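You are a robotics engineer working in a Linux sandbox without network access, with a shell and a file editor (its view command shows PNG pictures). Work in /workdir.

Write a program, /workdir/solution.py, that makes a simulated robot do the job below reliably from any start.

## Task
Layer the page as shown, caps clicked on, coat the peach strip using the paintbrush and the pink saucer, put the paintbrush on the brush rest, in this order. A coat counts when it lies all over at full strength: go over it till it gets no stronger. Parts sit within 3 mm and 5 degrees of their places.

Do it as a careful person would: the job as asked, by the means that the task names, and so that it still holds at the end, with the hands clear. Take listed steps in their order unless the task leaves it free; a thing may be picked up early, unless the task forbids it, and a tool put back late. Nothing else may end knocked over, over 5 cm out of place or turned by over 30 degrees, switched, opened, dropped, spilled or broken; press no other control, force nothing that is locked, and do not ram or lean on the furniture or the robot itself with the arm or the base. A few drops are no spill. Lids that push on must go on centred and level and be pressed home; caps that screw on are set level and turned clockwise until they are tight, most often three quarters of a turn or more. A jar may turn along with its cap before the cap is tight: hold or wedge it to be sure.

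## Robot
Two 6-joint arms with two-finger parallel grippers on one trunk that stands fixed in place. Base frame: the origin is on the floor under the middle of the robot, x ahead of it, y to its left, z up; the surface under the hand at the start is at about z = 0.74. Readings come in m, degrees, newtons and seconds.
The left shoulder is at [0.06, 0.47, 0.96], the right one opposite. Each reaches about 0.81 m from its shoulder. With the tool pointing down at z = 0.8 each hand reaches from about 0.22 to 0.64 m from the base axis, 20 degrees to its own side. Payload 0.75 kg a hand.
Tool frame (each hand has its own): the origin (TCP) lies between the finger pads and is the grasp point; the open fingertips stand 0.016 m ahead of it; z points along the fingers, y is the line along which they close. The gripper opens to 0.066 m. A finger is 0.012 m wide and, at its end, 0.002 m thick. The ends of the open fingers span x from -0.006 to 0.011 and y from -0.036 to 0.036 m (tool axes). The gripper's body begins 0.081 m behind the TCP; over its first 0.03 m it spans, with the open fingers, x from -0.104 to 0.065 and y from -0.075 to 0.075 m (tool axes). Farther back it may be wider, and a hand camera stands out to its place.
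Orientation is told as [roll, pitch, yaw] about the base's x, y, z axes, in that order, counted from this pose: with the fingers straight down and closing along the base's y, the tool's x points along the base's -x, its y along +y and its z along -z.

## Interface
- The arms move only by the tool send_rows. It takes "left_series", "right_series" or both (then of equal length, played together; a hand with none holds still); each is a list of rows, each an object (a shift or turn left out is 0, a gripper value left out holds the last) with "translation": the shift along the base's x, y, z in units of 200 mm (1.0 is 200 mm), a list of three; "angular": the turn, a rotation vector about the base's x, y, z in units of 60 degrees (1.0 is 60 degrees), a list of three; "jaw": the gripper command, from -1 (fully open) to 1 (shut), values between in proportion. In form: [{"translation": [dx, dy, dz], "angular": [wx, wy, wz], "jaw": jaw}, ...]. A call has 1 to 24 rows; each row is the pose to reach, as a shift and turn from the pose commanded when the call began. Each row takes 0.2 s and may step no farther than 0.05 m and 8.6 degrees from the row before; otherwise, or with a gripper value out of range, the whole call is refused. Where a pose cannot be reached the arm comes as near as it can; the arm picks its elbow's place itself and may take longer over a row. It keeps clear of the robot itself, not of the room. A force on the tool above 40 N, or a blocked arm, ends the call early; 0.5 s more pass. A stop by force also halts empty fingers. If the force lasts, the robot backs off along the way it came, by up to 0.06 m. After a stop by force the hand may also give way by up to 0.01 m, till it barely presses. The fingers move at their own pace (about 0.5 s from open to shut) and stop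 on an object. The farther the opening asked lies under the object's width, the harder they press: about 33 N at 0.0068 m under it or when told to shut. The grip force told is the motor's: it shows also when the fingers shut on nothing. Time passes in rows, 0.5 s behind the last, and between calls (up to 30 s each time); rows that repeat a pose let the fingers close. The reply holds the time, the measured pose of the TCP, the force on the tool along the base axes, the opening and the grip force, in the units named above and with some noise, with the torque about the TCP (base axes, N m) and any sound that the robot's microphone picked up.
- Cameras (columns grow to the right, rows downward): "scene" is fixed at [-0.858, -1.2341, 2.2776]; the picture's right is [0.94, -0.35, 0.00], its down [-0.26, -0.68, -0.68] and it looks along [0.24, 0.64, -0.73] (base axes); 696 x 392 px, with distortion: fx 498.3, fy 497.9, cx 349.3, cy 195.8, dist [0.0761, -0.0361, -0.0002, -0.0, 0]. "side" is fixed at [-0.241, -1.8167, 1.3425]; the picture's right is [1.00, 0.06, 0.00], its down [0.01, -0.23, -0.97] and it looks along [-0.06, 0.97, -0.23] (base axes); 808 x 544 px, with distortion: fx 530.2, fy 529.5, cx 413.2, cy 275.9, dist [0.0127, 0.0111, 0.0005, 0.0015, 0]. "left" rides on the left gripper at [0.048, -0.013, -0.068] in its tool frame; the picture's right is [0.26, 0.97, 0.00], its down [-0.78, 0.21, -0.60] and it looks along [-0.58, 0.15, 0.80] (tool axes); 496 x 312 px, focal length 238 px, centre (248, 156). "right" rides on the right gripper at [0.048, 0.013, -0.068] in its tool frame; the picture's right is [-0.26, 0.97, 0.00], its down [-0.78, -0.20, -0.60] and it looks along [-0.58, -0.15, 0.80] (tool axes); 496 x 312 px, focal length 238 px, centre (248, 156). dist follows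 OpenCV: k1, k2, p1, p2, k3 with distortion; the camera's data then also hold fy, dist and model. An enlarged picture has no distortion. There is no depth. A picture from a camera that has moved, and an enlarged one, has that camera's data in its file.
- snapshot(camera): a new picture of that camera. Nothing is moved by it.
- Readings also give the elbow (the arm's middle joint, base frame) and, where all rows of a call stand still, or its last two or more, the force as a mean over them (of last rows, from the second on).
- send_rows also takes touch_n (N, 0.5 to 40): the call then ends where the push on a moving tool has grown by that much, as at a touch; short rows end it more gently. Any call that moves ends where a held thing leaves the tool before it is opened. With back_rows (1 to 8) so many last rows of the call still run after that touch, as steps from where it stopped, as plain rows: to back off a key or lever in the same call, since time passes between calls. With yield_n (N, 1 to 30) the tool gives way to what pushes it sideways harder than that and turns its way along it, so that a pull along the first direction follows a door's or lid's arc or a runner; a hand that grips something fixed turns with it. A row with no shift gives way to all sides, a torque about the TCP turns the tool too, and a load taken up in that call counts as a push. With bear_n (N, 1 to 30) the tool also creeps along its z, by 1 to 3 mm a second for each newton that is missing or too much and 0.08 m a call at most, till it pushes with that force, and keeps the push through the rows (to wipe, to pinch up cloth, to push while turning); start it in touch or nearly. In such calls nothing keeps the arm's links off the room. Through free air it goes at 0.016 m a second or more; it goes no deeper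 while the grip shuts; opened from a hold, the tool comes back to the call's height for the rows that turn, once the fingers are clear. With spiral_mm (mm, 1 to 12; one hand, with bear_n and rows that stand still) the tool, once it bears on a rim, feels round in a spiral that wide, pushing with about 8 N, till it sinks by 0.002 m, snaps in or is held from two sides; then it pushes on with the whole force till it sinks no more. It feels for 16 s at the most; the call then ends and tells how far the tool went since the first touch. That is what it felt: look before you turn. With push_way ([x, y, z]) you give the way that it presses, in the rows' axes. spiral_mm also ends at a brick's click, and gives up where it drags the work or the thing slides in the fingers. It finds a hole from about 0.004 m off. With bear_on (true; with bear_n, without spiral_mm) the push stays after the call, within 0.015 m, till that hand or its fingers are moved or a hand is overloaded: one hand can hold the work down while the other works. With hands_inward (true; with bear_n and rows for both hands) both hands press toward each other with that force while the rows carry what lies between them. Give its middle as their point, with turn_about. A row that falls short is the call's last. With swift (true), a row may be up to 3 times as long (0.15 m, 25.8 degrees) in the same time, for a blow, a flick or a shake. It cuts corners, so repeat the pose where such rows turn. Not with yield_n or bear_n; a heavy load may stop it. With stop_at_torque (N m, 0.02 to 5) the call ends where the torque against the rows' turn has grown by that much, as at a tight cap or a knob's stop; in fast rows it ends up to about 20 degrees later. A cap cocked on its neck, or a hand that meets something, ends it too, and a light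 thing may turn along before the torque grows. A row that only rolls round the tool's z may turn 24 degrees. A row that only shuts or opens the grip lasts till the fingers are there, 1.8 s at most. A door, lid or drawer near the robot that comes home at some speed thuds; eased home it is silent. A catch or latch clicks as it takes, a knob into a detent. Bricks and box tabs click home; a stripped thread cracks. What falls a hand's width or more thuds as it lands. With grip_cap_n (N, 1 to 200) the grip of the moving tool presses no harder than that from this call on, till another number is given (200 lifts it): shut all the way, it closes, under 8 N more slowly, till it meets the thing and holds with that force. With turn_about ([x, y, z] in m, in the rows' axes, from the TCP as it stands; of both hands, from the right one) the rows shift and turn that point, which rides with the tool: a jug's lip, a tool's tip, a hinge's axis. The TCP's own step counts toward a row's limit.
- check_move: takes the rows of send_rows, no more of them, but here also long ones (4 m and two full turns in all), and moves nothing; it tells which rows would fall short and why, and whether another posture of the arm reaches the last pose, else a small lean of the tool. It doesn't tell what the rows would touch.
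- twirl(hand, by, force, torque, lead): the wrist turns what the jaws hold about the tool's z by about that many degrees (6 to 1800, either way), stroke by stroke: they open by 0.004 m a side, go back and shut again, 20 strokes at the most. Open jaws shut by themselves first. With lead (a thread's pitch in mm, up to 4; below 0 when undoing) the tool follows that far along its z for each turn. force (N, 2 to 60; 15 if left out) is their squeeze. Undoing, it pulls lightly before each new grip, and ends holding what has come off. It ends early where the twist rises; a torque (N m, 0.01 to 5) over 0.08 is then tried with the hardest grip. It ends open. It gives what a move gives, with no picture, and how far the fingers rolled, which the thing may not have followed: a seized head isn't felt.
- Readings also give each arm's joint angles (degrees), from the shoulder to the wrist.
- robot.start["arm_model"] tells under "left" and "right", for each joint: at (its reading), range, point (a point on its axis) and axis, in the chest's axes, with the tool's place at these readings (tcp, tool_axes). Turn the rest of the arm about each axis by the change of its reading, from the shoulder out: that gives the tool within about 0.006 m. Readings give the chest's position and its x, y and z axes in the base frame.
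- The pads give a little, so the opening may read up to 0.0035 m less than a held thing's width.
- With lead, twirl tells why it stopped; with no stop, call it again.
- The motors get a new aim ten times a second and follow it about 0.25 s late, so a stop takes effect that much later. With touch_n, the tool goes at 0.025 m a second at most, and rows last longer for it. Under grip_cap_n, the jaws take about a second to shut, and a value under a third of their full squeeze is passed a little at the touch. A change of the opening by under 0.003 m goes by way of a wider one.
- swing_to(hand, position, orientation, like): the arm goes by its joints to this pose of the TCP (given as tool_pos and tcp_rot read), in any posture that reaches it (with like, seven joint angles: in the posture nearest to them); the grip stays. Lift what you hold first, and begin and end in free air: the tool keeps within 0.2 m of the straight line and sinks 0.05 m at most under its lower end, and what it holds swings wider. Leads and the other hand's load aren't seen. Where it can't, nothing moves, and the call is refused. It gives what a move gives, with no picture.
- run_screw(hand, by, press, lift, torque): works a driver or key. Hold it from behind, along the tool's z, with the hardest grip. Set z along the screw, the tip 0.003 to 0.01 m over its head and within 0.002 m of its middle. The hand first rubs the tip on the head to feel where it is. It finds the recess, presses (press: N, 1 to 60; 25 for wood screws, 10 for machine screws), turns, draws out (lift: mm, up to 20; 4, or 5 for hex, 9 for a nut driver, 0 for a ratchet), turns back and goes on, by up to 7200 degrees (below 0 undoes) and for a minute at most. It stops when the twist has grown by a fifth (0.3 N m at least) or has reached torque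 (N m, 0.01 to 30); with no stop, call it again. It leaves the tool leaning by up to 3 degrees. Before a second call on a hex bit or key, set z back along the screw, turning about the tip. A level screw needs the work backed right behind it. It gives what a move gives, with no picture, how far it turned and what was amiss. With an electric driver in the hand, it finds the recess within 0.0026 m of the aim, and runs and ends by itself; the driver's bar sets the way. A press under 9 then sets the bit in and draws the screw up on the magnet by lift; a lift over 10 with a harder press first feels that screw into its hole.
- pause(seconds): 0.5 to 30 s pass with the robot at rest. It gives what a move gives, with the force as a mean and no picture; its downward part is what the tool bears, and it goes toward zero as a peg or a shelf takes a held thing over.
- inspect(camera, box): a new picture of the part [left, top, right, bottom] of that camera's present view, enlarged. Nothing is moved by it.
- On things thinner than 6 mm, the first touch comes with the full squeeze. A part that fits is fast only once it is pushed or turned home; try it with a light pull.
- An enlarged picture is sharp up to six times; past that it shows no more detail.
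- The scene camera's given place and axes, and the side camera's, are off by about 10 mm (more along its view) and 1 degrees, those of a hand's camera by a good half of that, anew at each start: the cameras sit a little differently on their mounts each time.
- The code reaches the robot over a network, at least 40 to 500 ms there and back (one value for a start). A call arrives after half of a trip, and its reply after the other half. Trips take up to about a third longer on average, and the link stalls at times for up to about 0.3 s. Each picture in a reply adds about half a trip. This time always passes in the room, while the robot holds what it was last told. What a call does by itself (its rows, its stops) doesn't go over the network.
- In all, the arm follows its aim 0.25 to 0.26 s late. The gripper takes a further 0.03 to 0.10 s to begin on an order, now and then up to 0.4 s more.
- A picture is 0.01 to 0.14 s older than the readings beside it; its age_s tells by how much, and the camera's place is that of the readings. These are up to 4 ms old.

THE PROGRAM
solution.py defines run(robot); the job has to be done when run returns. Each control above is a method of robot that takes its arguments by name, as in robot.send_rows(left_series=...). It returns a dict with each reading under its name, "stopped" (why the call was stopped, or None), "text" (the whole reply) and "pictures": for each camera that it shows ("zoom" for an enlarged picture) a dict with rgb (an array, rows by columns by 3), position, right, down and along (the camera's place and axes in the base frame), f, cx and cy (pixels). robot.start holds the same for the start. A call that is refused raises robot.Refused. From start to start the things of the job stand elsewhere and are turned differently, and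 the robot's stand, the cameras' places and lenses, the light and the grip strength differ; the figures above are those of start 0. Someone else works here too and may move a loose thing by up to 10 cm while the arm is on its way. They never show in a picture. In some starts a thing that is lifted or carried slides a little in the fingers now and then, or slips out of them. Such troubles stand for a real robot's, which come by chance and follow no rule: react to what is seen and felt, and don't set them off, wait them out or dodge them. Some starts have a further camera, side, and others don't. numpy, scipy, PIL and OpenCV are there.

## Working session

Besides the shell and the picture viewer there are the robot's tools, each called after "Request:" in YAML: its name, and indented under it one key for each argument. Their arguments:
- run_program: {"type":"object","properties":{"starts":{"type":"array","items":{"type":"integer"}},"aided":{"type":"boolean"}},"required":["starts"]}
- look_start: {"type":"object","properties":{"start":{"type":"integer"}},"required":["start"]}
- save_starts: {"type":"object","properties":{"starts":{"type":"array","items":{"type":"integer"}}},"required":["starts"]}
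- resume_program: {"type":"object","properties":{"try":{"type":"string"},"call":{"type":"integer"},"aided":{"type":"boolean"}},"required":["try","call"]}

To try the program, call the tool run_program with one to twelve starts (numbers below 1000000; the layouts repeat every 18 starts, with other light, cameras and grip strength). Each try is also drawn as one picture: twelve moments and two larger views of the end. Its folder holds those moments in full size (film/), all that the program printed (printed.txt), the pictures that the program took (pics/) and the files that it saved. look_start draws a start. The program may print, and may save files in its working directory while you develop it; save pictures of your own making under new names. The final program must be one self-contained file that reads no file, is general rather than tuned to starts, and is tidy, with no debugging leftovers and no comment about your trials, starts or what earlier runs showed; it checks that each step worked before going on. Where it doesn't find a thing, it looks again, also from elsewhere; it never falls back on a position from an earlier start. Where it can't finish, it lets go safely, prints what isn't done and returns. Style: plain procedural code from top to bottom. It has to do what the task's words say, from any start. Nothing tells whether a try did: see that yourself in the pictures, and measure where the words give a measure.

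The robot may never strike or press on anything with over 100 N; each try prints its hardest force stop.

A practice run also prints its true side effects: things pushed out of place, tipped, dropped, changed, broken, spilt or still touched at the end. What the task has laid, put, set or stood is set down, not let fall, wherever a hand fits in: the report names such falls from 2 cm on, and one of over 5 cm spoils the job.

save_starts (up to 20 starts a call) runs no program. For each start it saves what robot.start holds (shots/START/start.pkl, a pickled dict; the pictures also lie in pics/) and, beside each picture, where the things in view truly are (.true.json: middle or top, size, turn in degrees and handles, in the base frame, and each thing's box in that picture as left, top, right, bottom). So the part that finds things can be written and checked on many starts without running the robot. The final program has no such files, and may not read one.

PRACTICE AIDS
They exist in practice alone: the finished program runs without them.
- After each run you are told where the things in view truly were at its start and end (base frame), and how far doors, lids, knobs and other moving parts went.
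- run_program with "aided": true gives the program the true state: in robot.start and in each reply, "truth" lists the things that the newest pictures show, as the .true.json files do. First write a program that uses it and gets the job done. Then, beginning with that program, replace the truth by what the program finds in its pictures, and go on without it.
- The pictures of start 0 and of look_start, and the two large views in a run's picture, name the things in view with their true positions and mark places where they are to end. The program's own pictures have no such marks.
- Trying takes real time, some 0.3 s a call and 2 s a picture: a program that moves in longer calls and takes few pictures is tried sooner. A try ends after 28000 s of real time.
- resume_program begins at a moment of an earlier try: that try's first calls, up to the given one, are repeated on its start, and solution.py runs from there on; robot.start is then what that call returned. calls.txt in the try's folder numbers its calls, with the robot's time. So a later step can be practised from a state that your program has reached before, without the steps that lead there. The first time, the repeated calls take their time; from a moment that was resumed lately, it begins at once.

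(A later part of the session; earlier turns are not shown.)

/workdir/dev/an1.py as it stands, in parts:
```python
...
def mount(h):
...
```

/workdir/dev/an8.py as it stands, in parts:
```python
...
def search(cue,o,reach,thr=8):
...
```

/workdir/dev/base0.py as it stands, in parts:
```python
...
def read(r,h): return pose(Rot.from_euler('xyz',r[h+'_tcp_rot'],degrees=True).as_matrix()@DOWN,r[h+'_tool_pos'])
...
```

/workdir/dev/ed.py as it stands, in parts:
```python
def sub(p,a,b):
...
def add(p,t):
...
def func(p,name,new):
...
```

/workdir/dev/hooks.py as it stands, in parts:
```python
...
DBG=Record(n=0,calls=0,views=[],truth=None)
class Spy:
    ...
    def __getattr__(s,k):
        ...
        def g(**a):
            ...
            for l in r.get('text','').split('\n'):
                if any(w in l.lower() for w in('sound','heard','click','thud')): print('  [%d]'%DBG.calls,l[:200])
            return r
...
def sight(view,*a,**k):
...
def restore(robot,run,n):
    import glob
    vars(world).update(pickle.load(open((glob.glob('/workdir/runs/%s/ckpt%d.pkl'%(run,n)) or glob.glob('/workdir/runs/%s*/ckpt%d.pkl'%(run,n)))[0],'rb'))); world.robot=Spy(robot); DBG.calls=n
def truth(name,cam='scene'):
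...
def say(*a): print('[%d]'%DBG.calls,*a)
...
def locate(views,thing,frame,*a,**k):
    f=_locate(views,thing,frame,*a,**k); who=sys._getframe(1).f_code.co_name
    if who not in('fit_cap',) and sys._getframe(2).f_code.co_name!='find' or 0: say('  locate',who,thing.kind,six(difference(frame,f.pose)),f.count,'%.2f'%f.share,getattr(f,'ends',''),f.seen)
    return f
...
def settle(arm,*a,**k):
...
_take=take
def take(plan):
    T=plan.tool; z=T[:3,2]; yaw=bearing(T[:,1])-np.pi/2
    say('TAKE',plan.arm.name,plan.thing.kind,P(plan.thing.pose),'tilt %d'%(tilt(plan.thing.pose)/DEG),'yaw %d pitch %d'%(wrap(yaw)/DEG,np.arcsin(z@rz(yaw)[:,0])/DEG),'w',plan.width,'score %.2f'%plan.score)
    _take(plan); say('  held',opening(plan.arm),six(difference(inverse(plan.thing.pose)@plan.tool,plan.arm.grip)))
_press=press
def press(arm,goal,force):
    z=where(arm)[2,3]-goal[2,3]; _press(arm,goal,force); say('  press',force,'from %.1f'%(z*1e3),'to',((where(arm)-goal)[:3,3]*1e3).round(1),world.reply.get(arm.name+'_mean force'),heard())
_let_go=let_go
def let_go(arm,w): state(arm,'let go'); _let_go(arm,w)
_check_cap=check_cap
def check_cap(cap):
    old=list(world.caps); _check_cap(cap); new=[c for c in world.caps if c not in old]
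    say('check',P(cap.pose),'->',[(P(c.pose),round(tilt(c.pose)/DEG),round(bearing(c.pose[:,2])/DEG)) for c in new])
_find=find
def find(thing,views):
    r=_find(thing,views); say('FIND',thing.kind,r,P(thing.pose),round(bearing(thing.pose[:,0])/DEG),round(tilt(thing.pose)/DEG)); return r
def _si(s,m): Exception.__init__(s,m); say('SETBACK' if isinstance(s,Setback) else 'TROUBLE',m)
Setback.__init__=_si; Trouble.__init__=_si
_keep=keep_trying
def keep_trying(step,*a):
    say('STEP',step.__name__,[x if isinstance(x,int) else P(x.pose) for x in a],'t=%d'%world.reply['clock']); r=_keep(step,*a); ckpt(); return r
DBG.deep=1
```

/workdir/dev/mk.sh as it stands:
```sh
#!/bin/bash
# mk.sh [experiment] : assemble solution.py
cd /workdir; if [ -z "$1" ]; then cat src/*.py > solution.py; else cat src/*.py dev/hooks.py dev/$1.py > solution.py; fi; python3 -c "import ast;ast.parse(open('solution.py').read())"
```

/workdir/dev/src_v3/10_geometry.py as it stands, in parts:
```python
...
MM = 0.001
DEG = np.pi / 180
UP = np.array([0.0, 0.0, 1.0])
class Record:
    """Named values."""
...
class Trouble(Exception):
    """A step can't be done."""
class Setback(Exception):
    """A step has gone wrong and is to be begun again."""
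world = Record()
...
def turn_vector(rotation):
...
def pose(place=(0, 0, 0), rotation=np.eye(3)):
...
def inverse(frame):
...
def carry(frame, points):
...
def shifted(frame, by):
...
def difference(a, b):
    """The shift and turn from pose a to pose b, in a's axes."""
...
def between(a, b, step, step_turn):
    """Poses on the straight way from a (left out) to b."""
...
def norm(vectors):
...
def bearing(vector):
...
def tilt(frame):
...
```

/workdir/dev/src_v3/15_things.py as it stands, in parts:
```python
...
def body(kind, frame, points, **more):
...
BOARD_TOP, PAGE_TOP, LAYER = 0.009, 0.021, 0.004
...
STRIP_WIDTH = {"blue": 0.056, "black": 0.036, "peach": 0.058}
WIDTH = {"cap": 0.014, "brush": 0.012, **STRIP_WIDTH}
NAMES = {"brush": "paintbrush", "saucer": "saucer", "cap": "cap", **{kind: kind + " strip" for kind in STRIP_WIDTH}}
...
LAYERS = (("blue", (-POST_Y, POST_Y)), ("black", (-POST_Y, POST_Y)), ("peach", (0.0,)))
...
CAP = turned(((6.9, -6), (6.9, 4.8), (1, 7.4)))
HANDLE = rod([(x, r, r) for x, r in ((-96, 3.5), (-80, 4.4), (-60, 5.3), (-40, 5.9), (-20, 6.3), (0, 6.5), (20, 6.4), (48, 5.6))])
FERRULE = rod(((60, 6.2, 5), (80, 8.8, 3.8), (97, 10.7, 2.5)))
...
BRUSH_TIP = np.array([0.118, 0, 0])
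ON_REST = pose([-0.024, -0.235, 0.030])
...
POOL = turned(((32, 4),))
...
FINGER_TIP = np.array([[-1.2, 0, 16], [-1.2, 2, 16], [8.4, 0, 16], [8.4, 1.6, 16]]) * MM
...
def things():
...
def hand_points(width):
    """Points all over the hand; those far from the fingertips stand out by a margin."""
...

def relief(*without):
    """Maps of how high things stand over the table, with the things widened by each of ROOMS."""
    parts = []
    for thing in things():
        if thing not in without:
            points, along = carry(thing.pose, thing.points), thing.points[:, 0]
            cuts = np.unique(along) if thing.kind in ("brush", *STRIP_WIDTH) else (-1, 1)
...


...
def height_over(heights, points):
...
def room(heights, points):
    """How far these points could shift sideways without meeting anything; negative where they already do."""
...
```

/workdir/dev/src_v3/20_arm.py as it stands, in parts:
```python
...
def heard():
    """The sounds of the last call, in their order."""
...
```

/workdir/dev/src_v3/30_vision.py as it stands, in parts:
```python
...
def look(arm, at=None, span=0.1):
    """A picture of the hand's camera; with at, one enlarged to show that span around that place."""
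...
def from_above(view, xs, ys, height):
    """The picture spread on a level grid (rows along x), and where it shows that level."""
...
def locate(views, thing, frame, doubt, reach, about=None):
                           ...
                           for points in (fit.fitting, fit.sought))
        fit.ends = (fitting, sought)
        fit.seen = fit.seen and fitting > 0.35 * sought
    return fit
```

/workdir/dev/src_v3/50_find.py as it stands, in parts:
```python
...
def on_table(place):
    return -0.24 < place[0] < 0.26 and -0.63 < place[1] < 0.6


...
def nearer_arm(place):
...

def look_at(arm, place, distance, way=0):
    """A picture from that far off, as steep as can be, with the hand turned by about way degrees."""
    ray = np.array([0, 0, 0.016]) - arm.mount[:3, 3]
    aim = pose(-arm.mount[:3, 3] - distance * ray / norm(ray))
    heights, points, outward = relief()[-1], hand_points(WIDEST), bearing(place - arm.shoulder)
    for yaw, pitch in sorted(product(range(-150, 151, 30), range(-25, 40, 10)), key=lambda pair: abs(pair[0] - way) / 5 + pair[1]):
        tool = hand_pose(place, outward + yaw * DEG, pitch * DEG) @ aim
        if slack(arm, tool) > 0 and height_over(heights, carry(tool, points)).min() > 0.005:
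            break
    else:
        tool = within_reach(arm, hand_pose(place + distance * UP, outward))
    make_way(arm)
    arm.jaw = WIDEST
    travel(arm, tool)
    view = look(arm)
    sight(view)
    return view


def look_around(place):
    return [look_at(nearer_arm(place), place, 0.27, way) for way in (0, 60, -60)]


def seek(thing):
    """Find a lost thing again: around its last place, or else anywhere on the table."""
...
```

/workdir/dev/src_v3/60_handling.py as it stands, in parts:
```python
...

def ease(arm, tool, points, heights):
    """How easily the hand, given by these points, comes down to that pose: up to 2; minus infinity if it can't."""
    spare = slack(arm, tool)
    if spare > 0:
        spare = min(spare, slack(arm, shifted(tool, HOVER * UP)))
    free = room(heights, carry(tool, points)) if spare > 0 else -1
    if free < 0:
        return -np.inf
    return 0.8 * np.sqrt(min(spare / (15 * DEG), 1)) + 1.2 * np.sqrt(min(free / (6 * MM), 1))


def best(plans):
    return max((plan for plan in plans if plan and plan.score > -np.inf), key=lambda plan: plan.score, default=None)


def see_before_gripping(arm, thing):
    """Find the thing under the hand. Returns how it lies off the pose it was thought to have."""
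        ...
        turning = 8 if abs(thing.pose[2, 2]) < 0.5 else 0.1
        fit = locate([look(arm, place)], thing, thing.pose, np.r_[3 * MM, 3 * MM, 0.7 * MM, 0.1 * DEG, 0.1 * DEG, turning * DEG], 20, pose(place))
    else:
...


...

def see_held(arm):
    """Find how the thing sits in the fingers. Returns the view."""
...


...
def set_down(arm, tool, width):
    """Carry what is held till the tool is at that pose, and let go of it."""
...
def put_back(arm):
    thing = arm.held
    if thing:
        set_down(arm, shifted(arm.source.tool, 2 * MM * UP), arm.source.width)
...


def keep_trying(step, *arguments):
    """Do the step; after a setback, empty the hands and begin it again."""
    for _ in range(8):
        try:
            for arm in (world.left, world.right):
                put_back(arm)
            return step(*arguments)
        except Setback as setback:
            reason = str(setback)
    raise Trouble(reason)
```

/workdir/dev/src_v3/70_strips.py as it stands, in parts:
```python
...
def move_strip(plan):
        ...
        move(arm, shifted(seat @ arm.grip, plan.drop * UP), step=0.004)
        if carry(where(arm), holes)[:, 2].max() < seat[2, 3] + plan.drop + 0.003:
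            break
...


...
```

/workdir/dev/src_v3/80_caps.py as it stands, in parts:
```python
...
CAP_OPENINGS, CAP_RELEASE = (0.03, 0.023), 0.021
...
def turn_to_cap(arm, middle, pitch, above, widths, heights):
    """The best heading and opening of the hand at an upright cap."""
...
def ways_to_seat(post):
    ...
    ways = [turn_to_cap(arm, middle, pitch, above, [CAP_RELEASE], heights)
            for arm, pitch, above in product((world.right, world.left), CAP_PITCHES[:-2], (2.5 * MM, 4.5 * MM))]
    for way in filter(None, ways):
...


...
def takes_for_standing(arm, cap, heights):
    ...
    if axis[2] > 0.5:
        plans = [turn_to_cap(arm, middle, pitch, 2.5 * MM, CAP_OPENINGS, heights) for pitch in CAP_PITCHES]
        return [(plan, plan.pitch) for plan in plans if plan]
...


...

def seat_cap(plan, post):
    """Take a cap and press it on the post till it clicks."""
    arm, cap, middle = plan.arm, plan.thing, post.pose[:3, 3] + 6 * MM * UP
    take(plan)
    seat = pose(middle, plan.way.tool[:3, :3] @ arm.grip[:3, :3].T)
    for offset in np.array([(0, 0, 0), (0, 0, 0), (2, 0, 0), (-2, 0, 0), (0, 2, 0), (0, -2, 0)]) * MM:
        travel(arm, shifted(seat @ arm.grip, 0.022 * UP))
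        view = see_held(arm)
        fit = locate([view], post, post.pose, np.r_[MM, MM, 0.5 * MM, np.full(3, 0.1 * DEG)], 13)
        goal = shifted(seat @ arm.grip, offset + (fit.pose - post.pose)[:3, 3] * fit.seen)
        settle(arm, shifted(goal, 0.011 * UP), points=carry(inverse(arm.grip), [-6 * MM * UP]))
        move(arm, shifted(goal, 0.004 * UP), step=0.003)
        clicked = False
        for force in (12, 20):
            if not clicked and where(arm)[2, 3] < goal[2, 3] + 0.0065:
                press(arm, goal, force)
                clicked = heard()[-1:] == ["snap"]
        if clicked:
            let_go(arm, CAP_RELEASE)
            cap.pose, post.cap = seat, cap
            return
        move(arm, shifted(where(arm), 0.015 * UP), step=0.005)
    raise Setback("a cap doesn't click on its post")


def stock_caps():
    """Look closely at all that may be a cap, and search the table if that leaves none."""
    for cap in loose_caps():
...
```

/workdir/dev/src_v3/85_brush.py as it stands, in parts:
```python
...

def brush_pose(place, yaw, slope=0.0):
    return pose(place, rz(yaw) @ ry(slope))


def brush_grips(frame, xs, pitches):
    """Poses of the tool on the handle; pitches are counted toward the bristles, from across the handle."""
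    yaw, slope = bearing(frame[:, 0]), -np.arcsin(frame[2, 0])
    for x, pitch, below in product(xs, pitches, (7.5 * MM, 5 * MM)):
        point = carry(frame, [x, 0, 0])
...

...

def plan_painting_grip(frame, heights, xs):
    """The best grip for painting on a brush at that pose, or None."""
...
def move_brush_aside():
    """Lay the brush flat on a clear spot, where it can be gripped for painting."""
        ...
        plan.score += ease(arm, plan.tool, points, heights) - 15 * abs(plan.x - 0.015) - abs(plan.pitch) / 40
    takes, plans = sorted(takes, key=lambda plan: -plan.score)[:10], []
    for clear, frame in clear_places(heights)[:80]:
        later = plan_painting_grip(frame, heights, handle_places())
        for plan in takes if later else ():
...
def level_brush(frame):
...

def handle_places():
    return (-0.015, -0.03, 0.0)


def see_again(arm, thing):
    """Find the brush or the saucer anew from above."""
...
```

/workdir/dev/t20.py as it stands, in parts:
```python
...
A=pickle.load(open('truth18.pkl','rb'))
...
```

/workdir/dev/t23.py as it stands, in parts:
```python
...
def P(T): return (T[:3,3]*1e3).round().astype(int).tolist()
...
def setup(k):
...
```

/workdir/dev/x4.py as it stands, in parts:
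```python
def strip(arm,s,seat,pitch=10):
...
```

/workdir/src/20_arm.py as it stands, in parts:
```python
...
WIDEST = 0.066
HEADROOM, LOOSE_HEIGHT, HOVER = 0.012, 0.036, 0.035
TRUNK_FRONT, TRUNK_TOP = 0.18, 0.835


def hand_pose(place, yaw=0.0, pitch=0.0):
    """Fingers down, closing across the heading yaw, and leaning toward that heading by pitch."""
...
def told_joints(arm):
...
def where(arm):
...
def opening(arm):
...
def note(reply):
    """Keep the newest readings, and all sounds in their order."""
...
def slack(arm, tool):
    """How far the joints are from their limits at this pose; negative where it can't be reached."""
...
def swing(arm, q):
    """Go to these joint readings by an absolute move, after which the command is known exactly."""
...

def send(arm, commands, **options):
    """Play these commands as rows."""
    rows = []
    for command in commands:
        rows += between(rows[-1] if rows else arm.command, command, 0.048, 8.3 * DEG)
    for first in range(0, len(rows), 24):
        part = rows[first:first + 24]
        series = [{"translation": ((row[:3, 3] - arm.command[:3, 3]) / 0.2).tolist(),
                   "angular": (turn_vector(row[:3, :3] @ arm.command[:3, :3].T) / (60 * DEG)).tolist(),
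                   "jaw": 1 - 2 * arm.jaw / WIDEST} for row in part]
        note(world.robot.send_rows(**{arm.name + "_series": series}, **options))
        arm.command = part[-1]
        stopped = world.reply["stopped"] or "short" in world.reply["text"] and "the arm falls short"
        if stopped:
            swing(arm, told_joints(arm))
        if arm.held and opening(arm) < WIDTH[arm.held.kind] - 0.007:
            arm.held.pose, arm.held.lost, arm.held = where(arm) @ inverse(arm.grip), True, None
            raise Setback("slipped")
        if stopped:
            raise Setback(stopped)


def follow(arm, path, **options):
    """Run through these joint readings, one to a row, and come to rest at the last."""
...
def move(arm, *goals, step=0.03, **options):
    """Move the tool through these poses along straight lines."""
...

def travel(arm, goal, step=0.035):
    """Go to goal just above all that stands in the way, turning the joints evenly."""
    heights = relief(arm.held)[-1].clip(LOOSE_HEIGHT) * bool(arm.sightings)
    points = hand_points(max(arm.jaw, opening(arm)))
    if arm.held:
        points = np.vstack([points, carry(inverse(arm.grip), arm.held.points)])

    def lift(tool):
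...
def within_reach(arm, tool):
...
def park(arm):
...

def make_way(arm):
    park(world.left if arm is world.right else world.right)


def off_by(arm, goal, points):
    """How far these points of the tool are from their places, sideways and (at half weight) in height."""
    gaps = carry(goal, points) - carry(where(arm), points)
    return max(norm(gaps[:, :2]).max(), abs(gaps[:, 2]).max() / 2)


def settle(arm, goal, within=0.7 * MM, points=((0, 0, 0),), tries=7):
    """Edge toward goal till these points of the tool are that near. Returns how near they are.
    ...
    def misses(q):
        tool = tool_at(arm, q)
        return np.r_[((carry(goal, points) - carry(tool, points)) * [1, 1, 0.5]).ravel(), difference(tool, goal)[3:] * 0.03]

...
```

```bash
cd /workdir/dev; cat > e7.py <<'EOF'
from ed import *
func('20','send','''
def send(arm, commands, **options):
    """Play these commands as rows. A row that the arm falls short of is passed over."""
    shortfalls = 0
    while commands:
        rows = []
        for command in commands:
            rows += between(rows[-1] if rows else arm.command, command, 0.048, 8.3 * DEG)
        series = [{"translation": ((row[:3, 3] - arm.command[:3, 3]) / 0.2).tolist(),
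                   "angular": (turn_vector(row[:3, :3] @ arm.command[:3, :3].T) / (60 * DEG)).tolist(),
                   "jaw": 1 - 2 * arm.jaw / WIDEST} for row in rows[:24]]
        note(world.robot.send_rows(**{arm.name + "_series": series}, **options))
        stopped, short = world.reply["stopped"], re.search(r"out of reach.*?rows? (\\d+)", world.reply["text"])
        arm.command, commands = rows[len(series) - 1], rows[int(short[1]) if short else 24:]
        if stopped or short:
            swing(arm, told_joints(arm))
        if arm.held and opening(arm) < WIDTH[arm.held.kind] - 0.007:
            arm.held.pose, arm.held.lost, arm.held = where(arm) @ inverse(arm.grip), True, None
            raise Setback("something has slipped from the fingers")
        shortfalls += bool(short)
        if stopped or shortfalls > 6:
            raise Setback(stopped or "the arm falls short")
''')
func('20','off_by','''
def off_by(arm, goal, points):
    """How far these points of the tool are from their places, sideways or (counting less) in height."""
    gaps = carry(goal, points) - carry(where(arm), points)
    return max(norm(gaps[:, :2]).max(), abs(gaps[:, 2]).max() * HEIGHT_WEIGHT)
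''')
sub('20','* [1, 1, 0.5]).ravel()','* [1, 1, HEIGHT_WEIGHT]).ravel()')
sub('20','TRUNK_FRONT, TRUNK_TOP = 0.18, 0.835','TRUNK_FRONT, TRUNK_TOP = 0.18, 0.835\nHEIGHT_WEIGHT = 0.55')
sub('20','def settle(arm, goal, within=0.7 * MM, points=((0, 0, 0),), tries=7):','def settle(arm, goal, within=0.8 * MM, points=((0, 0, 0),), tries=6):')
# ---- finding
sub('50','return -0.24 < place[0] < 0.26 and -0.63 < place[1] < 0.6','return -0.28 < place[0] < 0.26 and -0.63 < place[1] < 0.6 and place[2] < 0.06')
func('50','look_at','''
def look_at(arm, place, distance, way=0):
    """A picture from that far off, as steep as can be, with the hand turned by about way degrees.

    An empty hand looks between its fingers, a full one past them.
    """
    ray = np.array([0, 0.35 * arm.side, 1]) if arm.held else np.array([0, 0, 0.016]) - arm.mount[:3, 3]
    aim = pose(-arm.mount[:3, 3] - distance * ray / norm(ray))
    arm.jaw = arm.jaw if arm.held else WIDEST
    heights, points, outward = relief(arm.held)[-1], laden_hand(arm), bearing(place - arm.shoulder)
    for yaw, pitch in sorted(product(range(-150, 151, 30), range(-25, 40, 10)), key=lambda pair: abs(pair[0] - way) / 5 + pair[1]):
        tool = hand_pose(place, outward + yaw * DEG, pitch * DEG) @ aim
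        if slack(arm, tool) > 0 and height_over(heights, carry(tool, points)).min() > 0.01:
            break
    else:
        tool = within_reach(arm, hand_pose(place + distance * UP, outward))
    make_way(arm)
    travel(arm, tool)
    view = look(arm)
    sight(view)
    return view
''')
sub('20','''def travel(arm, goal, step=0.035):''','''def laden_hand(arm):
    """Points all over the hand and what it holds, in the tool's frame."""
    points = hand_points(max(arm.jaw, opening(arm)))
    return np.vstack([points, carry(inverse(arm.grip), arm.held.points)]) if arm.held else points


def travel(arm, goal, step=0.035):''')
sub('20','''    heights = relief(arm.held)[-1].clip(LOOSE_HEIGHT) * bool(arm.sightings)
    points = hand_points(max(arm.jaw, opening(arm)))
    if arm.held:
        points = np.vstack([points, carry(inverse(arm.grip), arm.held.points)])
''','''    heights, points = relief(arm.held)[-1].clip(LOOSE_HEIGHT) * bool(arm.sightings), laden_hand(arm)
''')
sub('20','''def make_way(arm):
    park(world.left if arm is world.right else world.right)
''','''def make_way(arm):
    """Send the other arm home, unless it watches this one paint."""
    if arm.held is not world.brush:
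        park(world.left if arm is world.right else world.right)
''')
# ---- handling
func('60','ease','''
def ease(arm, tool, points, heights):
    """How easily the hand, given by these points, comes down to that pose: up to 2; minus infinity if it can't.

    A pose like one at which something has failed counts less.
    """
    spare = slack(arm, tool)
    if spare > 0:
        spare = min(spare, slack(arm, shifted(tool, HOVER * UP)))
    free = room(heights, carry(tool, points)) if spare > 0 else -1
    if free < 0:
        return -np.inf
    failures = sum(abs((failed - tool)[:3] * [1, 1, 1, 15]).max() < 0.2 for failed in world.failures)
    return 0.8 * np.sqrt(min(spare / (15 * DEG), 1)) + 1.2 * np.sqrt(min(free / (6 * MM), 1)) - 0.6 * failures
''')
sub('60','np.r_[3 * MM, 3 * MM, 0.7 * MM, 0.1 * DEG, 0.1 * DEG, turning * DEG], 20, pose(place))','np.r_[3 * MM, 3 * MM, 0.15 * MM, 0.1 * DEG, 0.1 * DEG, turning * DEG], 20, pose(place))')
func('60','take','''
def take(plan):
    """Pick up plan.thing with plan.arm at plan.tool, coming with the fingers plan.width apart."""
    arm, thing = plan.arm, plan.thing
    make_way(arm)
    arm.jaw = max(plan.width, 0.038)
    travel(arm, shifted(plan.tool, HOVER * UP))
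    moved = see_before_gripping(arm, thing)
    thing.pose, tool = moved @ thing.pose, moved @ plan.tool
    if norm(tool[:3, 3] - plan.tool[:3, 3]) > 8 * MM:
        raise Setback("the %s has moved" % NAMES[thing.kind])
    arm.jaw = plan.width
    world.failures.append(plan.tool)
    move(arm, shifted(tool, 0.012 * UP), step=0.01)
    if settle(arm, shifted(tool, 0.012 * UP), 2 * MM, FINGER_TIP) > 6 * MM:
        raise Setback("the hand doesn't get to the " + NAMES[thing.kind])
    move(arm, tool, step=0.005)
    settle(arm, tool, MM, FINGER_TIP, 3)
    set_jaw(arm, 0, 10 if thing.kind in STRIP_WIDTH else 200)
    if abs(opening(arm) + 0.002 - WIDTH[thing.kind]) > 0.005:
        thing.lost = True
        let_go(arm, plan.width)
        raise Setback("the fingers missed the " + NAMES[thing.kind])
    world.failures.pop()
    arm.held, arm.source = thing, plan
    arm.grip = inverse(thing.pose) @ tool @ pose(difference(tool, where(arm))[:3] * [1, 0, 1])
''')
func('60','see_held','''
def see_held(arm, watcher=None):
    """Find how the thing sits in the fingers, with the hand's own camera or the watcher's. Returns the view."""
    thing, tool = arm.held, where(arm)
    view = look(watcher or arm)
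    sight(view)
    thing.pose = where(arm) @ inverse(arm.grip)
    if thing.kind == "cap":
        view = look(arm, thing.pose[:3, 3] - 0.015 * UP)
    elif thing.kind == "brush":
        view = look(watcher, carry(thing.pose, [0.06, 0, 0]), 0.2)
    tool = thing.pose @ arm.grip
    doubt = np.array([3 * MM, (1.5 if watcher else 0.6) * MM, 3 * MM, DEG, 4 * DEG, DEG])
    fit = max((locate([view], thing, thing.pose, doubt * more, reach, tool) for more, reach in ((0.5, 9), (2, 30))),
              key=lambda fit: fit.count * fit.seen - 0.5 * (norm(difference(thing.pose, fit.pose) / doubt) ** 2))
    if not fit.seen:
        raise Setback("the %s sits badly in the fingers" % NAMES[thing.kind])
    thing.pose, arm.grip = fit.pose, inverse(fit.pose) @ tool
    return view
'''.replace("    thing, tool = arm.held, where(arm)\n","    thing = arm.held\n"))
sub('70','< seat[2, 3] + plan.drop + 0.003:','< seat[2, 3] + plan.drop + 0.004:')
# ---- caps
sub('80','(2.5 * MM, 4.5 * MM))]','(3.5 * MM, 5 * MM))]')
sub('80','turn_to_cap(arm, middle, pitch, 2.5 * MM, CAP_OPENINGS, heights)','turn_to_cap(arm, middle, pitch, 3 * MM, CAP_OPENINGS, heights)')
func('80','seat_cap','''
def seat_cap(plan, post):
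    """Take a cap and press it on the post till it clicks."""
    arm, cap = plan.arm, plan.thing
    take(plan)
    seat = pose(post.pose[:3, 3] + 6 * MM * UP, plan.way.tool[:3, :3] @ arm.grip[:3, :3].T)
    for offset in np.array([(0, 0, 0), (0, 0, 0), (1.5, 0, 0), (-1.5, 0, 0)]) * MM:
        travel(arm, shifted(seat @ arm.grip, 0.022 * UP))
        view = see_held(arm)
        if height_over(relief(cap, post)[0], carry(seat @ arm.grip, hand_points(opening(arm)))).min() < 0:
            break
        fit = locate([view], post, post.pose, np.r_[MM, MM, 0.5 * MM, np.full(3, 0.1 * DEG)], 13)
        goal = shifted(seat @ arm.grip, offset + (fit.pose - post.pose)[:3, 3] * fit.seen)
        settle(arm, shifted(goal, 0.011 * UP), points=carry(inverse(arm.grip), [-6 * MM * UP]))
        world.sounds = []
        move(arm, shifted(goal, 0.004 * UP), step=0.003)
        press(arm, goal, 12)
        if world.sounds[-1:] != ["snap"] and where(arm)[2, 3] < goal[2, 3] + 0.004:
            press(arm, goal, 22)
        if world.sounds[-1:] == ["snap"]:
            let_go(arm, CAP_RELEASE)
            cap.pose, post.cap = seat, cap
            return
        move(arm, shifted(where(arm), 0.015 * UP), step=0.005)
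    world.failures.append(plan.way.tool)
    raise Setback("a cap doesn't click on its post")
''')
# ---- brush
sub('85','''def handle_places():
    return (-0.015, -0.03, 0.0)


''','')
func('85','plan_painting_grip','''
def aim_brush(place, hold, yaws, slopes, heights):
    """The best pose of the brush's tip, pressed lightly on that place; hold is the tool's pose as seen from the tip."""
    points, aims = np.vstack([hand_points(WIDTH["brush"]), carry(inverse(hold), np.vstack([HANDLE, FERRULE]) - BRUSH_TIP)]), []
    for yaw, slope in product(yaws, slopes):
        tip = brush_pose(place - 0.011 * np.sin(slope * DEG) * UP, yaw * DEG, slope * DEG)
        score = ease(world.right, tip @ hold, points, heights) - abs(yaw - yaws[0]) / 150 - abs(slope - slopes[0]) / 25
        aims.append(Record(score=score, tip=tip))
    return best(aims)


def stroke_ends(hold):
    """The aims of the brush at the far and the near end of a stroke; None for one that is out of reach."""
    capped = [body("cap", shifted(post.pose, 6 * MM * UP), CAP) for post in world.posts]
    heights = relief(world.brush, *world.posts, more=capped + [body("peach", shifted(pose(), (PAINT_TOP - LAYER) * UP), world.strips[-1].points)])
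    return [aim_brush(np.array([x, 0, PAINT_TOP]), hold, yaws, (35, 30, 25), heights)
            for x, yaws in ((STROKE_END, (50, 40, 60, 70)), (-STROKE_END, (70, 80, 60, 90, 50)))]


def painting_grips():
    """Grips on the handle, in the brush's frame, with which the strip is in reach and the brush can be laid on its rest."""
    heights, grips = relief(world.brush, *world.caps), []
    for grip in brush_grips(pose(), (-0.015, -0.028, 0.0, -0.076), [45]):
        ends = stroke_ends(pose(-BRUSH_TIP) @ grip.tool) if grip.way > 0 else [None]
        if all(ends):
            grip.score += ends[0].score + ease(world.right, ON_REST @ grip.tool, hand_points(0.03), heights) - 12 * abs(grip.x + 0.015)
            grips.append(grip)
    return grips


def plan_painting_grip(frame, heights, grips):
    """The best of these grips on a brush at that pose, or None."""
    tools = [level_brush(frame) @ grip.tool for grip in grips]
    return best(Record(arm=world.right, thing=world.brush, tool=tool, width=0.03,
                       score=grip.score + ease(world.right, tool, hand_points(0.03), heights)) for grip, tool in zip(grips, tools))
''')
sub('85','''    takes, plans = sorted(takes, key=lambda plan: -plan.score)[:10], []
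''','''    takes, grips, plans = sorted(takes, key=lambda plan: -plan.score)[:10], painting_grips(), []
''')
sub('85','later = plan_painting_grip(frame, heights, handle_places())','later = plan_painting_grip(frame, heights, grips)')
sub('85','''def brush_pose(''','''PAINT_TOP, PAINT_HALF, STROKE_END = PAGE_TOP + 3 * LAYER, (0.075, 0.024), 0.06


def brush_pose(''')
sub('15','def relief(*without):','def relief(*without, more=()):')
sub('15','''    for thing in things():
        if thing not in without:
            points, along''','''    for thing in [*things(), *more]:
        if thing not in without:
            points, along''')
open('/workdir/src/87_paint.py','w').write('''

# ---------------------------------------------------------------- painting

def take_for_painting():
    seek(world.saucer)
    for _ in range(3):
        seek(world.brush)
        plan = plan_painting_grip(world.brush.pose, relief(world.brush), painting_grips())
        if plan and abs(world.brush.pose[2, 2]) > np.cos(12 * DEG):
            return take(plan)
        move_brush_aside()
    raise Trouble("the paintbrush can't be gripped for painting")


def show_brush():
    """Hold the brush beside the page and let the left camera find how it sits. Returns the tool's pose as seen from the tip."""
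    left, right = world.left, world.right
    travel(right, within_reach(right, brush_pose([0, -0.125, 0.065], 30 * DEG, 30 * DEG) @ pose(-BRUSH_TIP) @ right.grip))
    post = within_reach(left, hand_pose([0, 0.19, 0.17], -90 * DEG, -5 * DEG))
    if norm(where(left)[:3, 3] - post[:3, 3]) > 0.02:
        left.jaw = WIDEST
        travel(left, post)
    see_held(right, left)
    return pose(-BRUSH_TIP) @ right.grip


def shades():
    """How light the coat is, patch by patch, against the bare ends of the strip; rows run along the strip."""
    view = look(world.left, [0, 0, PAINT_TOP], 0.26)
    xs, ys = (np.arange(MM / 2 - half, half, MM) for half in PAINT_HALF)
    coated, bare = (from_above(view, along, ys, PAINT_TOP)[0][..., 1] for along in (xs, np.r_[-0.097:-0.078:MM, 0.078:0.097:MM]))
    return cv2.resize(coated, (4, 12), interpolation=cv2.INTER_AREA) / np.percentile(bare, 65)


def dip(hold, deeper):
    """Load the brush in the saucer."""
    arm, saucer = world.right, world.saucer
    fit = locate([look_at(arm, saucer.pose[:3, 3], 0.21)], saucer, saucer.pose, np.r_[4 * MM, 4 * MM, MM, 2 * DEG, 2 * DEG, 0.1 * DEG], 13)
    saucer.pose, saucer.lost = fit.pose, not fit.seen
    if saucer.lost:
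        raise Setback("the saucer has moved")
    pool, outward = carry(saucer.pose, POOL).mean(0), bearing(saucer.pose[:3, 3] - arm.shoulder) / DEG
    aim = aim_brush(pool - deeper * UP, hold, outward + np.array([0, 25, -25, 50, -50]), (50, 42, 35), relief(world.brush, saucer))
    if not aim:
        raise Trouble("the saucer is out of the brush's reach")
    travel(arm, shifted(aim.tip @ hold, 0.025 * UP))
    move(arm, *[shifted(aim.tip, aim.tip[:3, 0] * [by, by, 0]) @ hold for by in (0, -0.008, 0.004, -0.008)], step=0.005)
    move(arm, shifted(where(arm), HOVER * UP), step=0.012)


def stroke(hold, deeper):
    """Brush to and fro along the strip."""
    arm, ends = world.right, stroke_ends(hold)
    if not all(ends):
        raise Setback("the paintbrush has shifted in the fingers")
    far, near = (shifted(end.tip, -deeper * UP) for end in ends)
    tips = [far]
    for end, aside in ((near, 0), (far, -6), (near, -6), (near, 6), (far, 6), (far, 0), (near, 0)):
        tips += between(tips[-1], shifted(end, [0, aside * MM, 0]), 0.012, 5 * DEG)
    travel(arm, shifted(far @ hold, 0.02 * UP))
    move(arm, *[within_reach(arm, tip @ hold) for tip in tips], step=0.016)
    move(arm, shifted(where(arm), HOVER * UP), step=0.012)


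def coat_strip():
    """Dip and brush till the coat is dark all along the strip and gets no stronger."""
    take_for_painting()
    hold, deeper = show_brush(), 0
    before = shades()
    for _ in range(10):
        dip(hold, deeper)
        stroke(hold, deeper)
        hold, now = show_brush(), shades()
        if (before - now).max() < 0.04:
            if now[:, ::3].max() < 0.68:
                return
            deeper = min(deeper + 2 * MM, 6 * MM)
        before = now
    print("The coat may not be at full strength everywhere.")


def brush_on_rest():
    ends = carry(world.brush.pose, [[-0.046, 0, 0], [0.044, 0, 0]]) - ON_REST[:3, 3]
    return not world.brush.lost and (abs(ends - [[-0.046, 0, 0], [0.044, 0, 0]]) < [0.02, 0.008, 0.005]).all()


def rest_brush():
    """Lay the brush on its rest, and see that it lies there."""
    arm = world.right
    if not arm.held:
        seek(world.brush)
        if brush_on_rest():
            return
        take_for_painting()
        show_brush()
    park(world.left)
    set_down(arm, shifted(ON_REST @ arm.grip, MM * UP), 0.03)
    see_again(arm, world.brush)
    if not brush_on_rest():
        raise Setback("the paintbrush doesn't lie on its rest")
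''')
EOF
python3 e7.py; grep -n "heard()" ../src/* hooks.py; cat ../src/90_job.py
```

```text
hooks.py:62:    z=where(arm)[2,3]-goal[2,3]; _press(arm,goal,force); say('  press',force,'from %.1f'%(z*1e3),'to',((where(arm)-goal)[:3,3]*1e3).round(1),world.reply.get(arm.name+'_mean force'),heard())


# ---------------------------------------------------------------- the job

def set_up(robot):
    world.robot, world.reply, world.sounds, world.failures = robot, robot.start, [], []
    world.left, world.right = make_arm("left", -1), make_arm("right", 1)
    lay_out_board()
    for arm in (world.left, world.right):
        swing(arm, told_joints(arm))


def survey():
    views = calibrate_arm(world.right)
    find(world.brush, views)
    find(world.saucer, views)
    note_caps(views + calibrate_arm(world.left))


def clear_brush():
    seek(world.brush)
    if norm(world.brush.pose[:3, 3] - ON_REST[:3, 3]) > 0.01 or abs(world.brush.pose[1, 0]) > 0.1:
        move_brush_aside()
```

```bash
cd /workdir/dev; cat > e8.py <<'EOF'
from ed import *
sub('85''',''' + [body("peach", shifted(pose(), (PAINT_TOP - LAYER) * UP), world.strips[-1].points)])''',')')
sub('85','(7.5 * MM, 5 * MM)','(7.5 * MM, 6 * MM, 4.5 * MM)')
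func('60','keep_trying','''
def keep_trying(step, *arguments):
    """Do the step; after a setback, empty the hands and begin it again."""
    for attempt in range(8):
        try:
            for arm in (world.left, world.right) if attempt else ():
                put_back(arm)
            return step(*arguments)
        except Setback as setback:
            reason = str(setback)
    raise Trouble(reason)
''')
sub('30','''        fit.ends = (fitting, sought)
''','')
add('90','''

def check_page():
    """Look the page over. Returns the posts that lack their caps."""
    middle = np.array([0, 0, PAINT_TOP])
    arm = nearer_arm(middle)
    look_at(arm, middle, 0.24)
    view = look(arm, middle, 0.28)
    doubt = np.r_[1.5 * MM, 1.5 * MM, 0.5 * MM, np.full(3, 0.1 * DEG)]
    return [post for post in world.posts if not locate([view], post.cap, post.cap.pose, doubt, 6).seen]


def withdraw():
    for arm in (world.right, world.left):
        put_back(arm)
        park(arm)


def run(robot):
    set_up(robot)
    steps = [("finding the things", survey), ("getting the paintbrush out of the way", clear_brush)]
    steps += [("laying the %s layer" % kind, lay_layer, level) for level, (kind, _) in enumerate(LAYERS)]
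    steps += [("capping post %d" % number, cap_post, post) for number, post in enumerate(world.posts, 1)]
    steps += [("checking the page", check_page), ("coating the peach strip", coat_strip), ("laying the paintbrush on its rest", rest_brush)]
    try:
        while steps:
            keep_trying(*steps[0][1:])
            steps.pop(0)
    except (Trouble, robot.Refused) as trouble:
        print("Stopped: %s. Not done: %s." % (trouble, "; ".join(step[0] for step in steps)))
    try:
        keep_trying(withdraw)
    except (Trouble, robot.Refused) as trouble:
        print("The arms are not drawn back: %s." % trouble)
''')
EOF
python3 e8.py
python3 - <<'EOF'
s=open('/workdir/dev/hooks.py').read()
s=s.replace(",heard())",",world.sounds)")
s=s.replace("if any(w in l.lower() for w in('sound','heard','click','thud')): print('  [%d]'%DBG.calls,l[:200])","if any(w in l.lower() for w in('sound','heard','click','thud','out of reach')): print('  [%d]'%DBG.calls,l[:200])")
s=s.replace("vars(world).update(pickle.load","world.sounds=[]; world.failures=[]; vars(world).update(pickle.load")
s=s.replace("getattr(f,'ends',''),","")
s=s.replace("say('  locate',who,","say('  loc',who[:12],")
s+='''_shades=shades
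def shades():
    s=_shades(); say('  shades',' '.join('%d/%d/%d/%d'%tuple(r*100) for r in s)); return s
_stroke=stroke
def stroke(hold,deeper):
    say('STROKE',deeper,[(e and (round(bearing(e.tip[:,0])/DEG),round(tilt(e.tip)/DEG),round(e.score,1))) for e in stroke_ends(hold)],P(inverse(hold))); _stroke(hold,deeper)
_run=run
def run(robot): _run(Spy(robot))
'''
open('/workdir/dev/hooks.py','w').write(s)
EOF
cat > x22.py <<'EOF'
DBG.deep=1
def run(robot):
    restore(robot,'039',401); world.caps=[c for c in world.caps if c.pose[2,3]<.06]
    keep_trying(cap_post,world.posts[-1]); say([P(p.pose) for p in keep_trying(check_page)]); keep_trying(coat_strip); keep_trying(rest_brush); keep_trying(withdraw)
EOF
./mk.sh x22
cat > t27.py <<'EOF'
from t23 import *
world.failures=[]
for k in range(18):
    setup(k); world.failures=[]; t0=time.time(); G=painting_grips()
    g=best(G); print(k,A[k][1],[(g.x,round(g.score,1)) for g in G[::3]],g and [(round(bearing(e.tip[:,0])/DEG),round(tilt(e.tip)/DEG),round(e.score,1)) for e in stroke_ends(pose(-BRUSH_TIP)@g.tool)],'%.1f'%(time.time()-t0))
EOF
python3 t27.py
```

```text
0 [0.44 0.05 0.74] [(-0.015, np.float64(4.4)), (-0.028, np.float64(-inf)), (0.0, np.float64(4.3)), (-0.076, np.float64(-inf))] [(50, 35, np.float64(2.0)), (70, 35, np.float64(2.0))] 0.4
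1 [0.49 0.   0.74] [(-0.015, np.float64(4.4)), (-0.028, np.float64(-inf)), (0.0, np.float64(4.2)), (-0.076, np.float64(3.7))] [(50, 35, np.float64(2.0)), (70, 35, np.float64(2.0))] 0.3
2 [0.49 0.   0.74] [(-0.015, np.float64(4.4)), (-0.028, np.float64(-inf)), (0.0, np.float64(4.3)), (-0.076, np.float64(3.7))] [(50, 35, np.float64(2.0)), (70, 35, np.float64(2.0))] 0.3
3 [0.54 0.05 0.74] [(-0.015, np.float64(4.0)), (-0.028, np.float64(-inf)), (0.0, np.float64(3.7)), (-0.076, np.float64(3.6))] [(50, 25, np.float64(1.6)), (70, 35, np.float64(2.0))] 0.3
4 [ 0.54 -0.05  0.74] [(-0.015, np.float64(4.3)), (-0.028, np.float64(-inf)), (0.0, np.float64(4.0)), (-0.076, np.float64(3.7))] [(50, 35, np.float64(2.0)), (70, 35, np.float64(2.0))] 0.3
5 [0.49 0.1  0.74] [(-0.015, np.float64(4.0)), (-0.028, np.float64(-inf)), (0.0, np.float64(3.6)), (-0.076, np.float64(3.5))] [(50, 25, np.float64(1.6)), (70, 35, np.float64(2.0))] 0.3
6 [0.49 0.   0.74] [(-0.015, np.float64(4.4)), (-0.028, np.float64(-inf)), (0.0, np.float64(4.2)), (-0.076, np.float64(3.7))] [(50, 35, np.float64(2.0)), (70, 35, np.float64(2.0))] 0.3
7 [0.44 0.   0.74] [(-0.015, np.float64(4.4)), (-0.028, np.float64(-inf)), (0.0, np.float64(4.3)), (-0.076, np.float64(3.6))] [(50, 35, np.float64(2.0)), (70, 35, np.float64(2.0))] 0.3
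8 [0.44 0.05 0.74] [(-0.015, np.float64(4.4)), (-0.028, np.float64(-inf)), (0.0, np.float64(4.3)), (-0.076, np.float64(3.4))] [(50, 35, np.float64(2.0)), (70, 35, np.float64(2.0))] 0.3
9 [0.44 0.1  0.74] [(-0.015, np.float64(4.2)), (-0.028, np.float64(-inf)), (0.0, np.float64(3.9)), (-0.076, np.float64(3.3))] [(50, 30, np.float64(1.8)), (70, 35, np.float64(2.0))] 0.3
10 [0.49 0.1  0.74] [(-0.015, np.float64(4.0)), (-0.028, np.float64(-inf)), (0.0, np.float64(3.6)), (-0.076, np.float64(3.5))] [(50, 25, np.float64(1.6)), (70, 35, np.float64(2.0))] 0.3
11 [0.49 0.05 0.74] [(-0.015, np.float64(4.2)), (-0.028, np.float64(-inf)), (0.0, np.float64(4.1)), (-0.076, np.float64(3.7))] [(50, 30, np.float64(1.8)), (70, 35, np.float64(2.0))] 0.3
12 [0.49 0.   0.74] [(-0.015, np.float64(4.4)), (-0.028, np.float64(-inf)), (0.0, np.float64(4.3)), (-0.076, np.float64(3.7))] [(50, 35, np.float64(2.0)), (70, 35, np.float64(2.0))] 0.3
13 [0.54 0.15 0.74] [(-0.076, np.float64(2.8))] [(50, 25, np.float64(1.1)), (70, 30, np.float64(1.8))] 0.2
14 [0.44 0.15 0.74] [(-0.015, np.float64(3.9)), (-0.028, np.float64(-inf)), (0.0, np.float64(3.4)), (-0.076, np.float64(3.4))] [(50, 25, np.float64(1.4)), (70, 35, np.float64(2.0))] 0.3
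15 [ 0.44 -0.05  0.74] [(-0.015, np.float64(4.4)), (-0.028, np.float64(-inf)), (0.0, np.float64(4.2)), (-0.076, np.float64(3.4))] [(50, 35, np.float64(2.0)), (70, 35, np.float64(2.0))] 0.3
16 [0.49 0.05 0.74] [(-0.015, np.float64(4.2)), (-0.028, np.float64(-inf)), (0.0, np.float64(4.0)), (-0.076, np.float64(3.7))] [(50, 30, np.float64(1.8)), (70, 35, np.float64(2.0))] 0.3
17 [ 0.44 -0.05  0.74] [(-0.015, np.float64(4.2)), (-0.028, np.float64(-inf)), (0.0, np.float64(4.1)), (-0.076, np.float64(3.2))] [(50, 35, np.float64(2.0)), (70, 35, np.float64(2.0))] 0.3
```

Request:
resume_program:
  try: "039_start0"
  call: 401

```text
start 0: the program crashed; ended at 1211 s after 254 calls; force stops 0; side effects: page brush is still touched; picture: runs/043_start0/film.png
truly, at the start (base frame, m): blue strip middle [0.44, 0.275, 0.763], turned -90.0 degrees; blue strip middle [0.44, -0.1, 0.763], turned -90.0 degrees; black strip middle [0.44, 0.355, 0.763], turned -90.0 degrees; black strip middle [0.44, 0.425, 0.763], turned -90.0 degrees; peach strip middle [0.44, 0.188, 0.763], turned -90.0 degrees; post cap middle [0.461, -0.264, 0.755], turned 53.0 degrees; post cap middle [0.576, -0.062, 0.755], turned -141.0 degrees; post cap middle [0.283, 0.088, 0.747], turned 86.0 degrees; post cap middle [0.49, -0.226, 0.755], turned -106.0 degrees; post cap middle [0.407, -0.405, 0.746], turned 103.0 degrees; paintbrush middle [0.514, -0.193, 0.769], turned 171.0 degrees; pink saucer middle [0.496, -0.38, 0.753], turned 12.0 degrees; brush rest top [0.415, -0.185, 0.765], turned 90.0 degrees; paintbrush bristles middle [0.41, -0.177, 0.773], turned to 0.1 degrees (shut -45.0, open 45.0); journal with brass posts middle [0.44, 0.05, 0.765], turned -90.0 degrees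; brown work board middle [0.44, 0.05, 0.755], turned -90.0 degrees
truly, at the end (base frame, m): blue strip middle [0.438, 0.09, 0.763], turned -90.0 degrees; blue strip middle [0.438, 0.01, 0.763], turned -90.0 degrees; black strip middle [0.438, 0.09, 0.767], turned -90.0 degrees; black strip middle [0.438, 0.009, 0.767], turned -90.0 degrees; peach strip middle [0.438, 0.051, 0.771], turned -90.0 degrees; post cap middle [0.353, 0.01, 0.776], turned 99.0 degrees; post cap middle [0.525, 0.09, 0.776], turned -168.0 degrees; post cap middle [0.525, 0.01, 0.776], turned -26.0 degrees; post cap middle [0.353, 0.05, 0.78], turned 127.0 degrees; post cap middle [0.353, 0.09, 0.776], turned -73.0 degrees; post cap middle [0.525, 0.05, 0.78], turned -168.0 degrees; paintbrush middle [0.354, -0.126, 0.872], turned 31.0 degrees; pink saucer middle [0.495, -0.381, 0.753], turned 12.0 degrees; brush rest top [0.414, -0.185, 0.765], turned 90.0 degrees; paintbrush bristles middle [0.433, -0.079, 0.823], turned to 0.1 degrees (shut -45.0, open 45.0); journal with brass posts middle [0.439, 0.05, 0.765], turned -90.0 degrees
truly, parts that move: paintbrush bristles turns from -45 (shut) to 45 (open) degrees: 0.1 at the start, -0.7 to 0.1 on the way, 0.1 at the end
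lse [0. 0. 0. 0. 0. 0.] left [0. 0. 0. 0. 0. 0.]
[605] FIND brush True [  60 -500    8] 30 7
[605] TAKE right brush [  60 -500    8] tilt 6 yaw 30 pitch 48 w 0.03 score 5.92
  [608] sight right False [0. 0. 0. 0. 0. 0.] left [0. 0. 0. 0. 0. 0.]
[608]   loc see_before_g brush [-2.9 -0.9 -0.3  0.   0.7 -0. ] 56 0.73 True
[609]   settle 1.6 mm 0
[613]   settle 5.8 mm 3
[614]   held 0.0085 [ 2.2 -0.9 -7.4 -0.1  0.7 -0. ]
[618]   loc <genexpr> brush [-0.  0.  0. -0.  0. -0.] 0 0.00 False
[618]   loc <genexpr> brush [-0.  0.  0. -0.  0. -0.] 0 0.00 False
[618] SETBACK the paintbrush sits badly in the fingers
[625]   settle 4.9 mm 6
  [626] let go [  52.4 -506.7   24.6] F [-0.3, -0.2, -0.5] None w 0.0085 32.9
  [632] sight right False [0. 0. 0. 0. 0. 0.] left [0. 0. 0. 0. 0. 0.]
  [636] sight right False [0. 0. 0. 0. 0. 0.] left [0. 0. 0. 0. 0. 0.]
[636] FIND brush True [  62 -499    7] 32 8
[636] TAKE right brush [  62 -499    7] tilt 7 yaw 32 pitch 46 w 0.03 score 6.09
  [639] sight right False [0. 0. 0. 0. 0. 0.] left [0. 0. 0. 0. 0. 0.]
[639]   loc see_before_g brush [-1.4 -0.9  0.7 -0.4  1.4 -0.2] 62 0.86 True
[646]   settle 5.2 mm 6
[650]   settle 5.2 mm 3
[651]   held 0.008 [-2.  -0.8 -8.8  0.3  1.4 -0.2]
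[655]   loc <genexpr> brush [-0.  0. -0. -0. -0. -0.] 0 0.00 False
[655]   loc <genexpr> brush [-0.  0. -0.  0. -0. -0.] 0 0.00 False
[655] SETBACK the paintbrush sits badly in the fingers
[655] TROUBLE the paintbrush sits badly in the fingers
Traceback (most recent call last):
  File "solution.py", line 1696, in run
    keep_trying(cap_post,world.posts[-1]); say([P(p.pose) for p in keep_trying(check_page)]); keep_trying(coat_strip); keep_trying(rest_brush); keep_trying(withdraw)
                                                                                              ~~~~~~~~~~~^^^^^^^^^^^^
  File "solution.py", line 1683, in keep_trying
    say('STEP',step.__name__,[x if isinstance(x,int) else P(x.pose) for x in a],'t=%d'%world.reply['clock']); r=_keep(step,*a); ckpt(); return r
                                                                                                                ~~~~~^^^^^^^^^
  File "solution.py", line 1128, in keep_trying
    raise Trouble(reason)
<run_path>.Trouble: the paintbrush sits badly in the fingers
```

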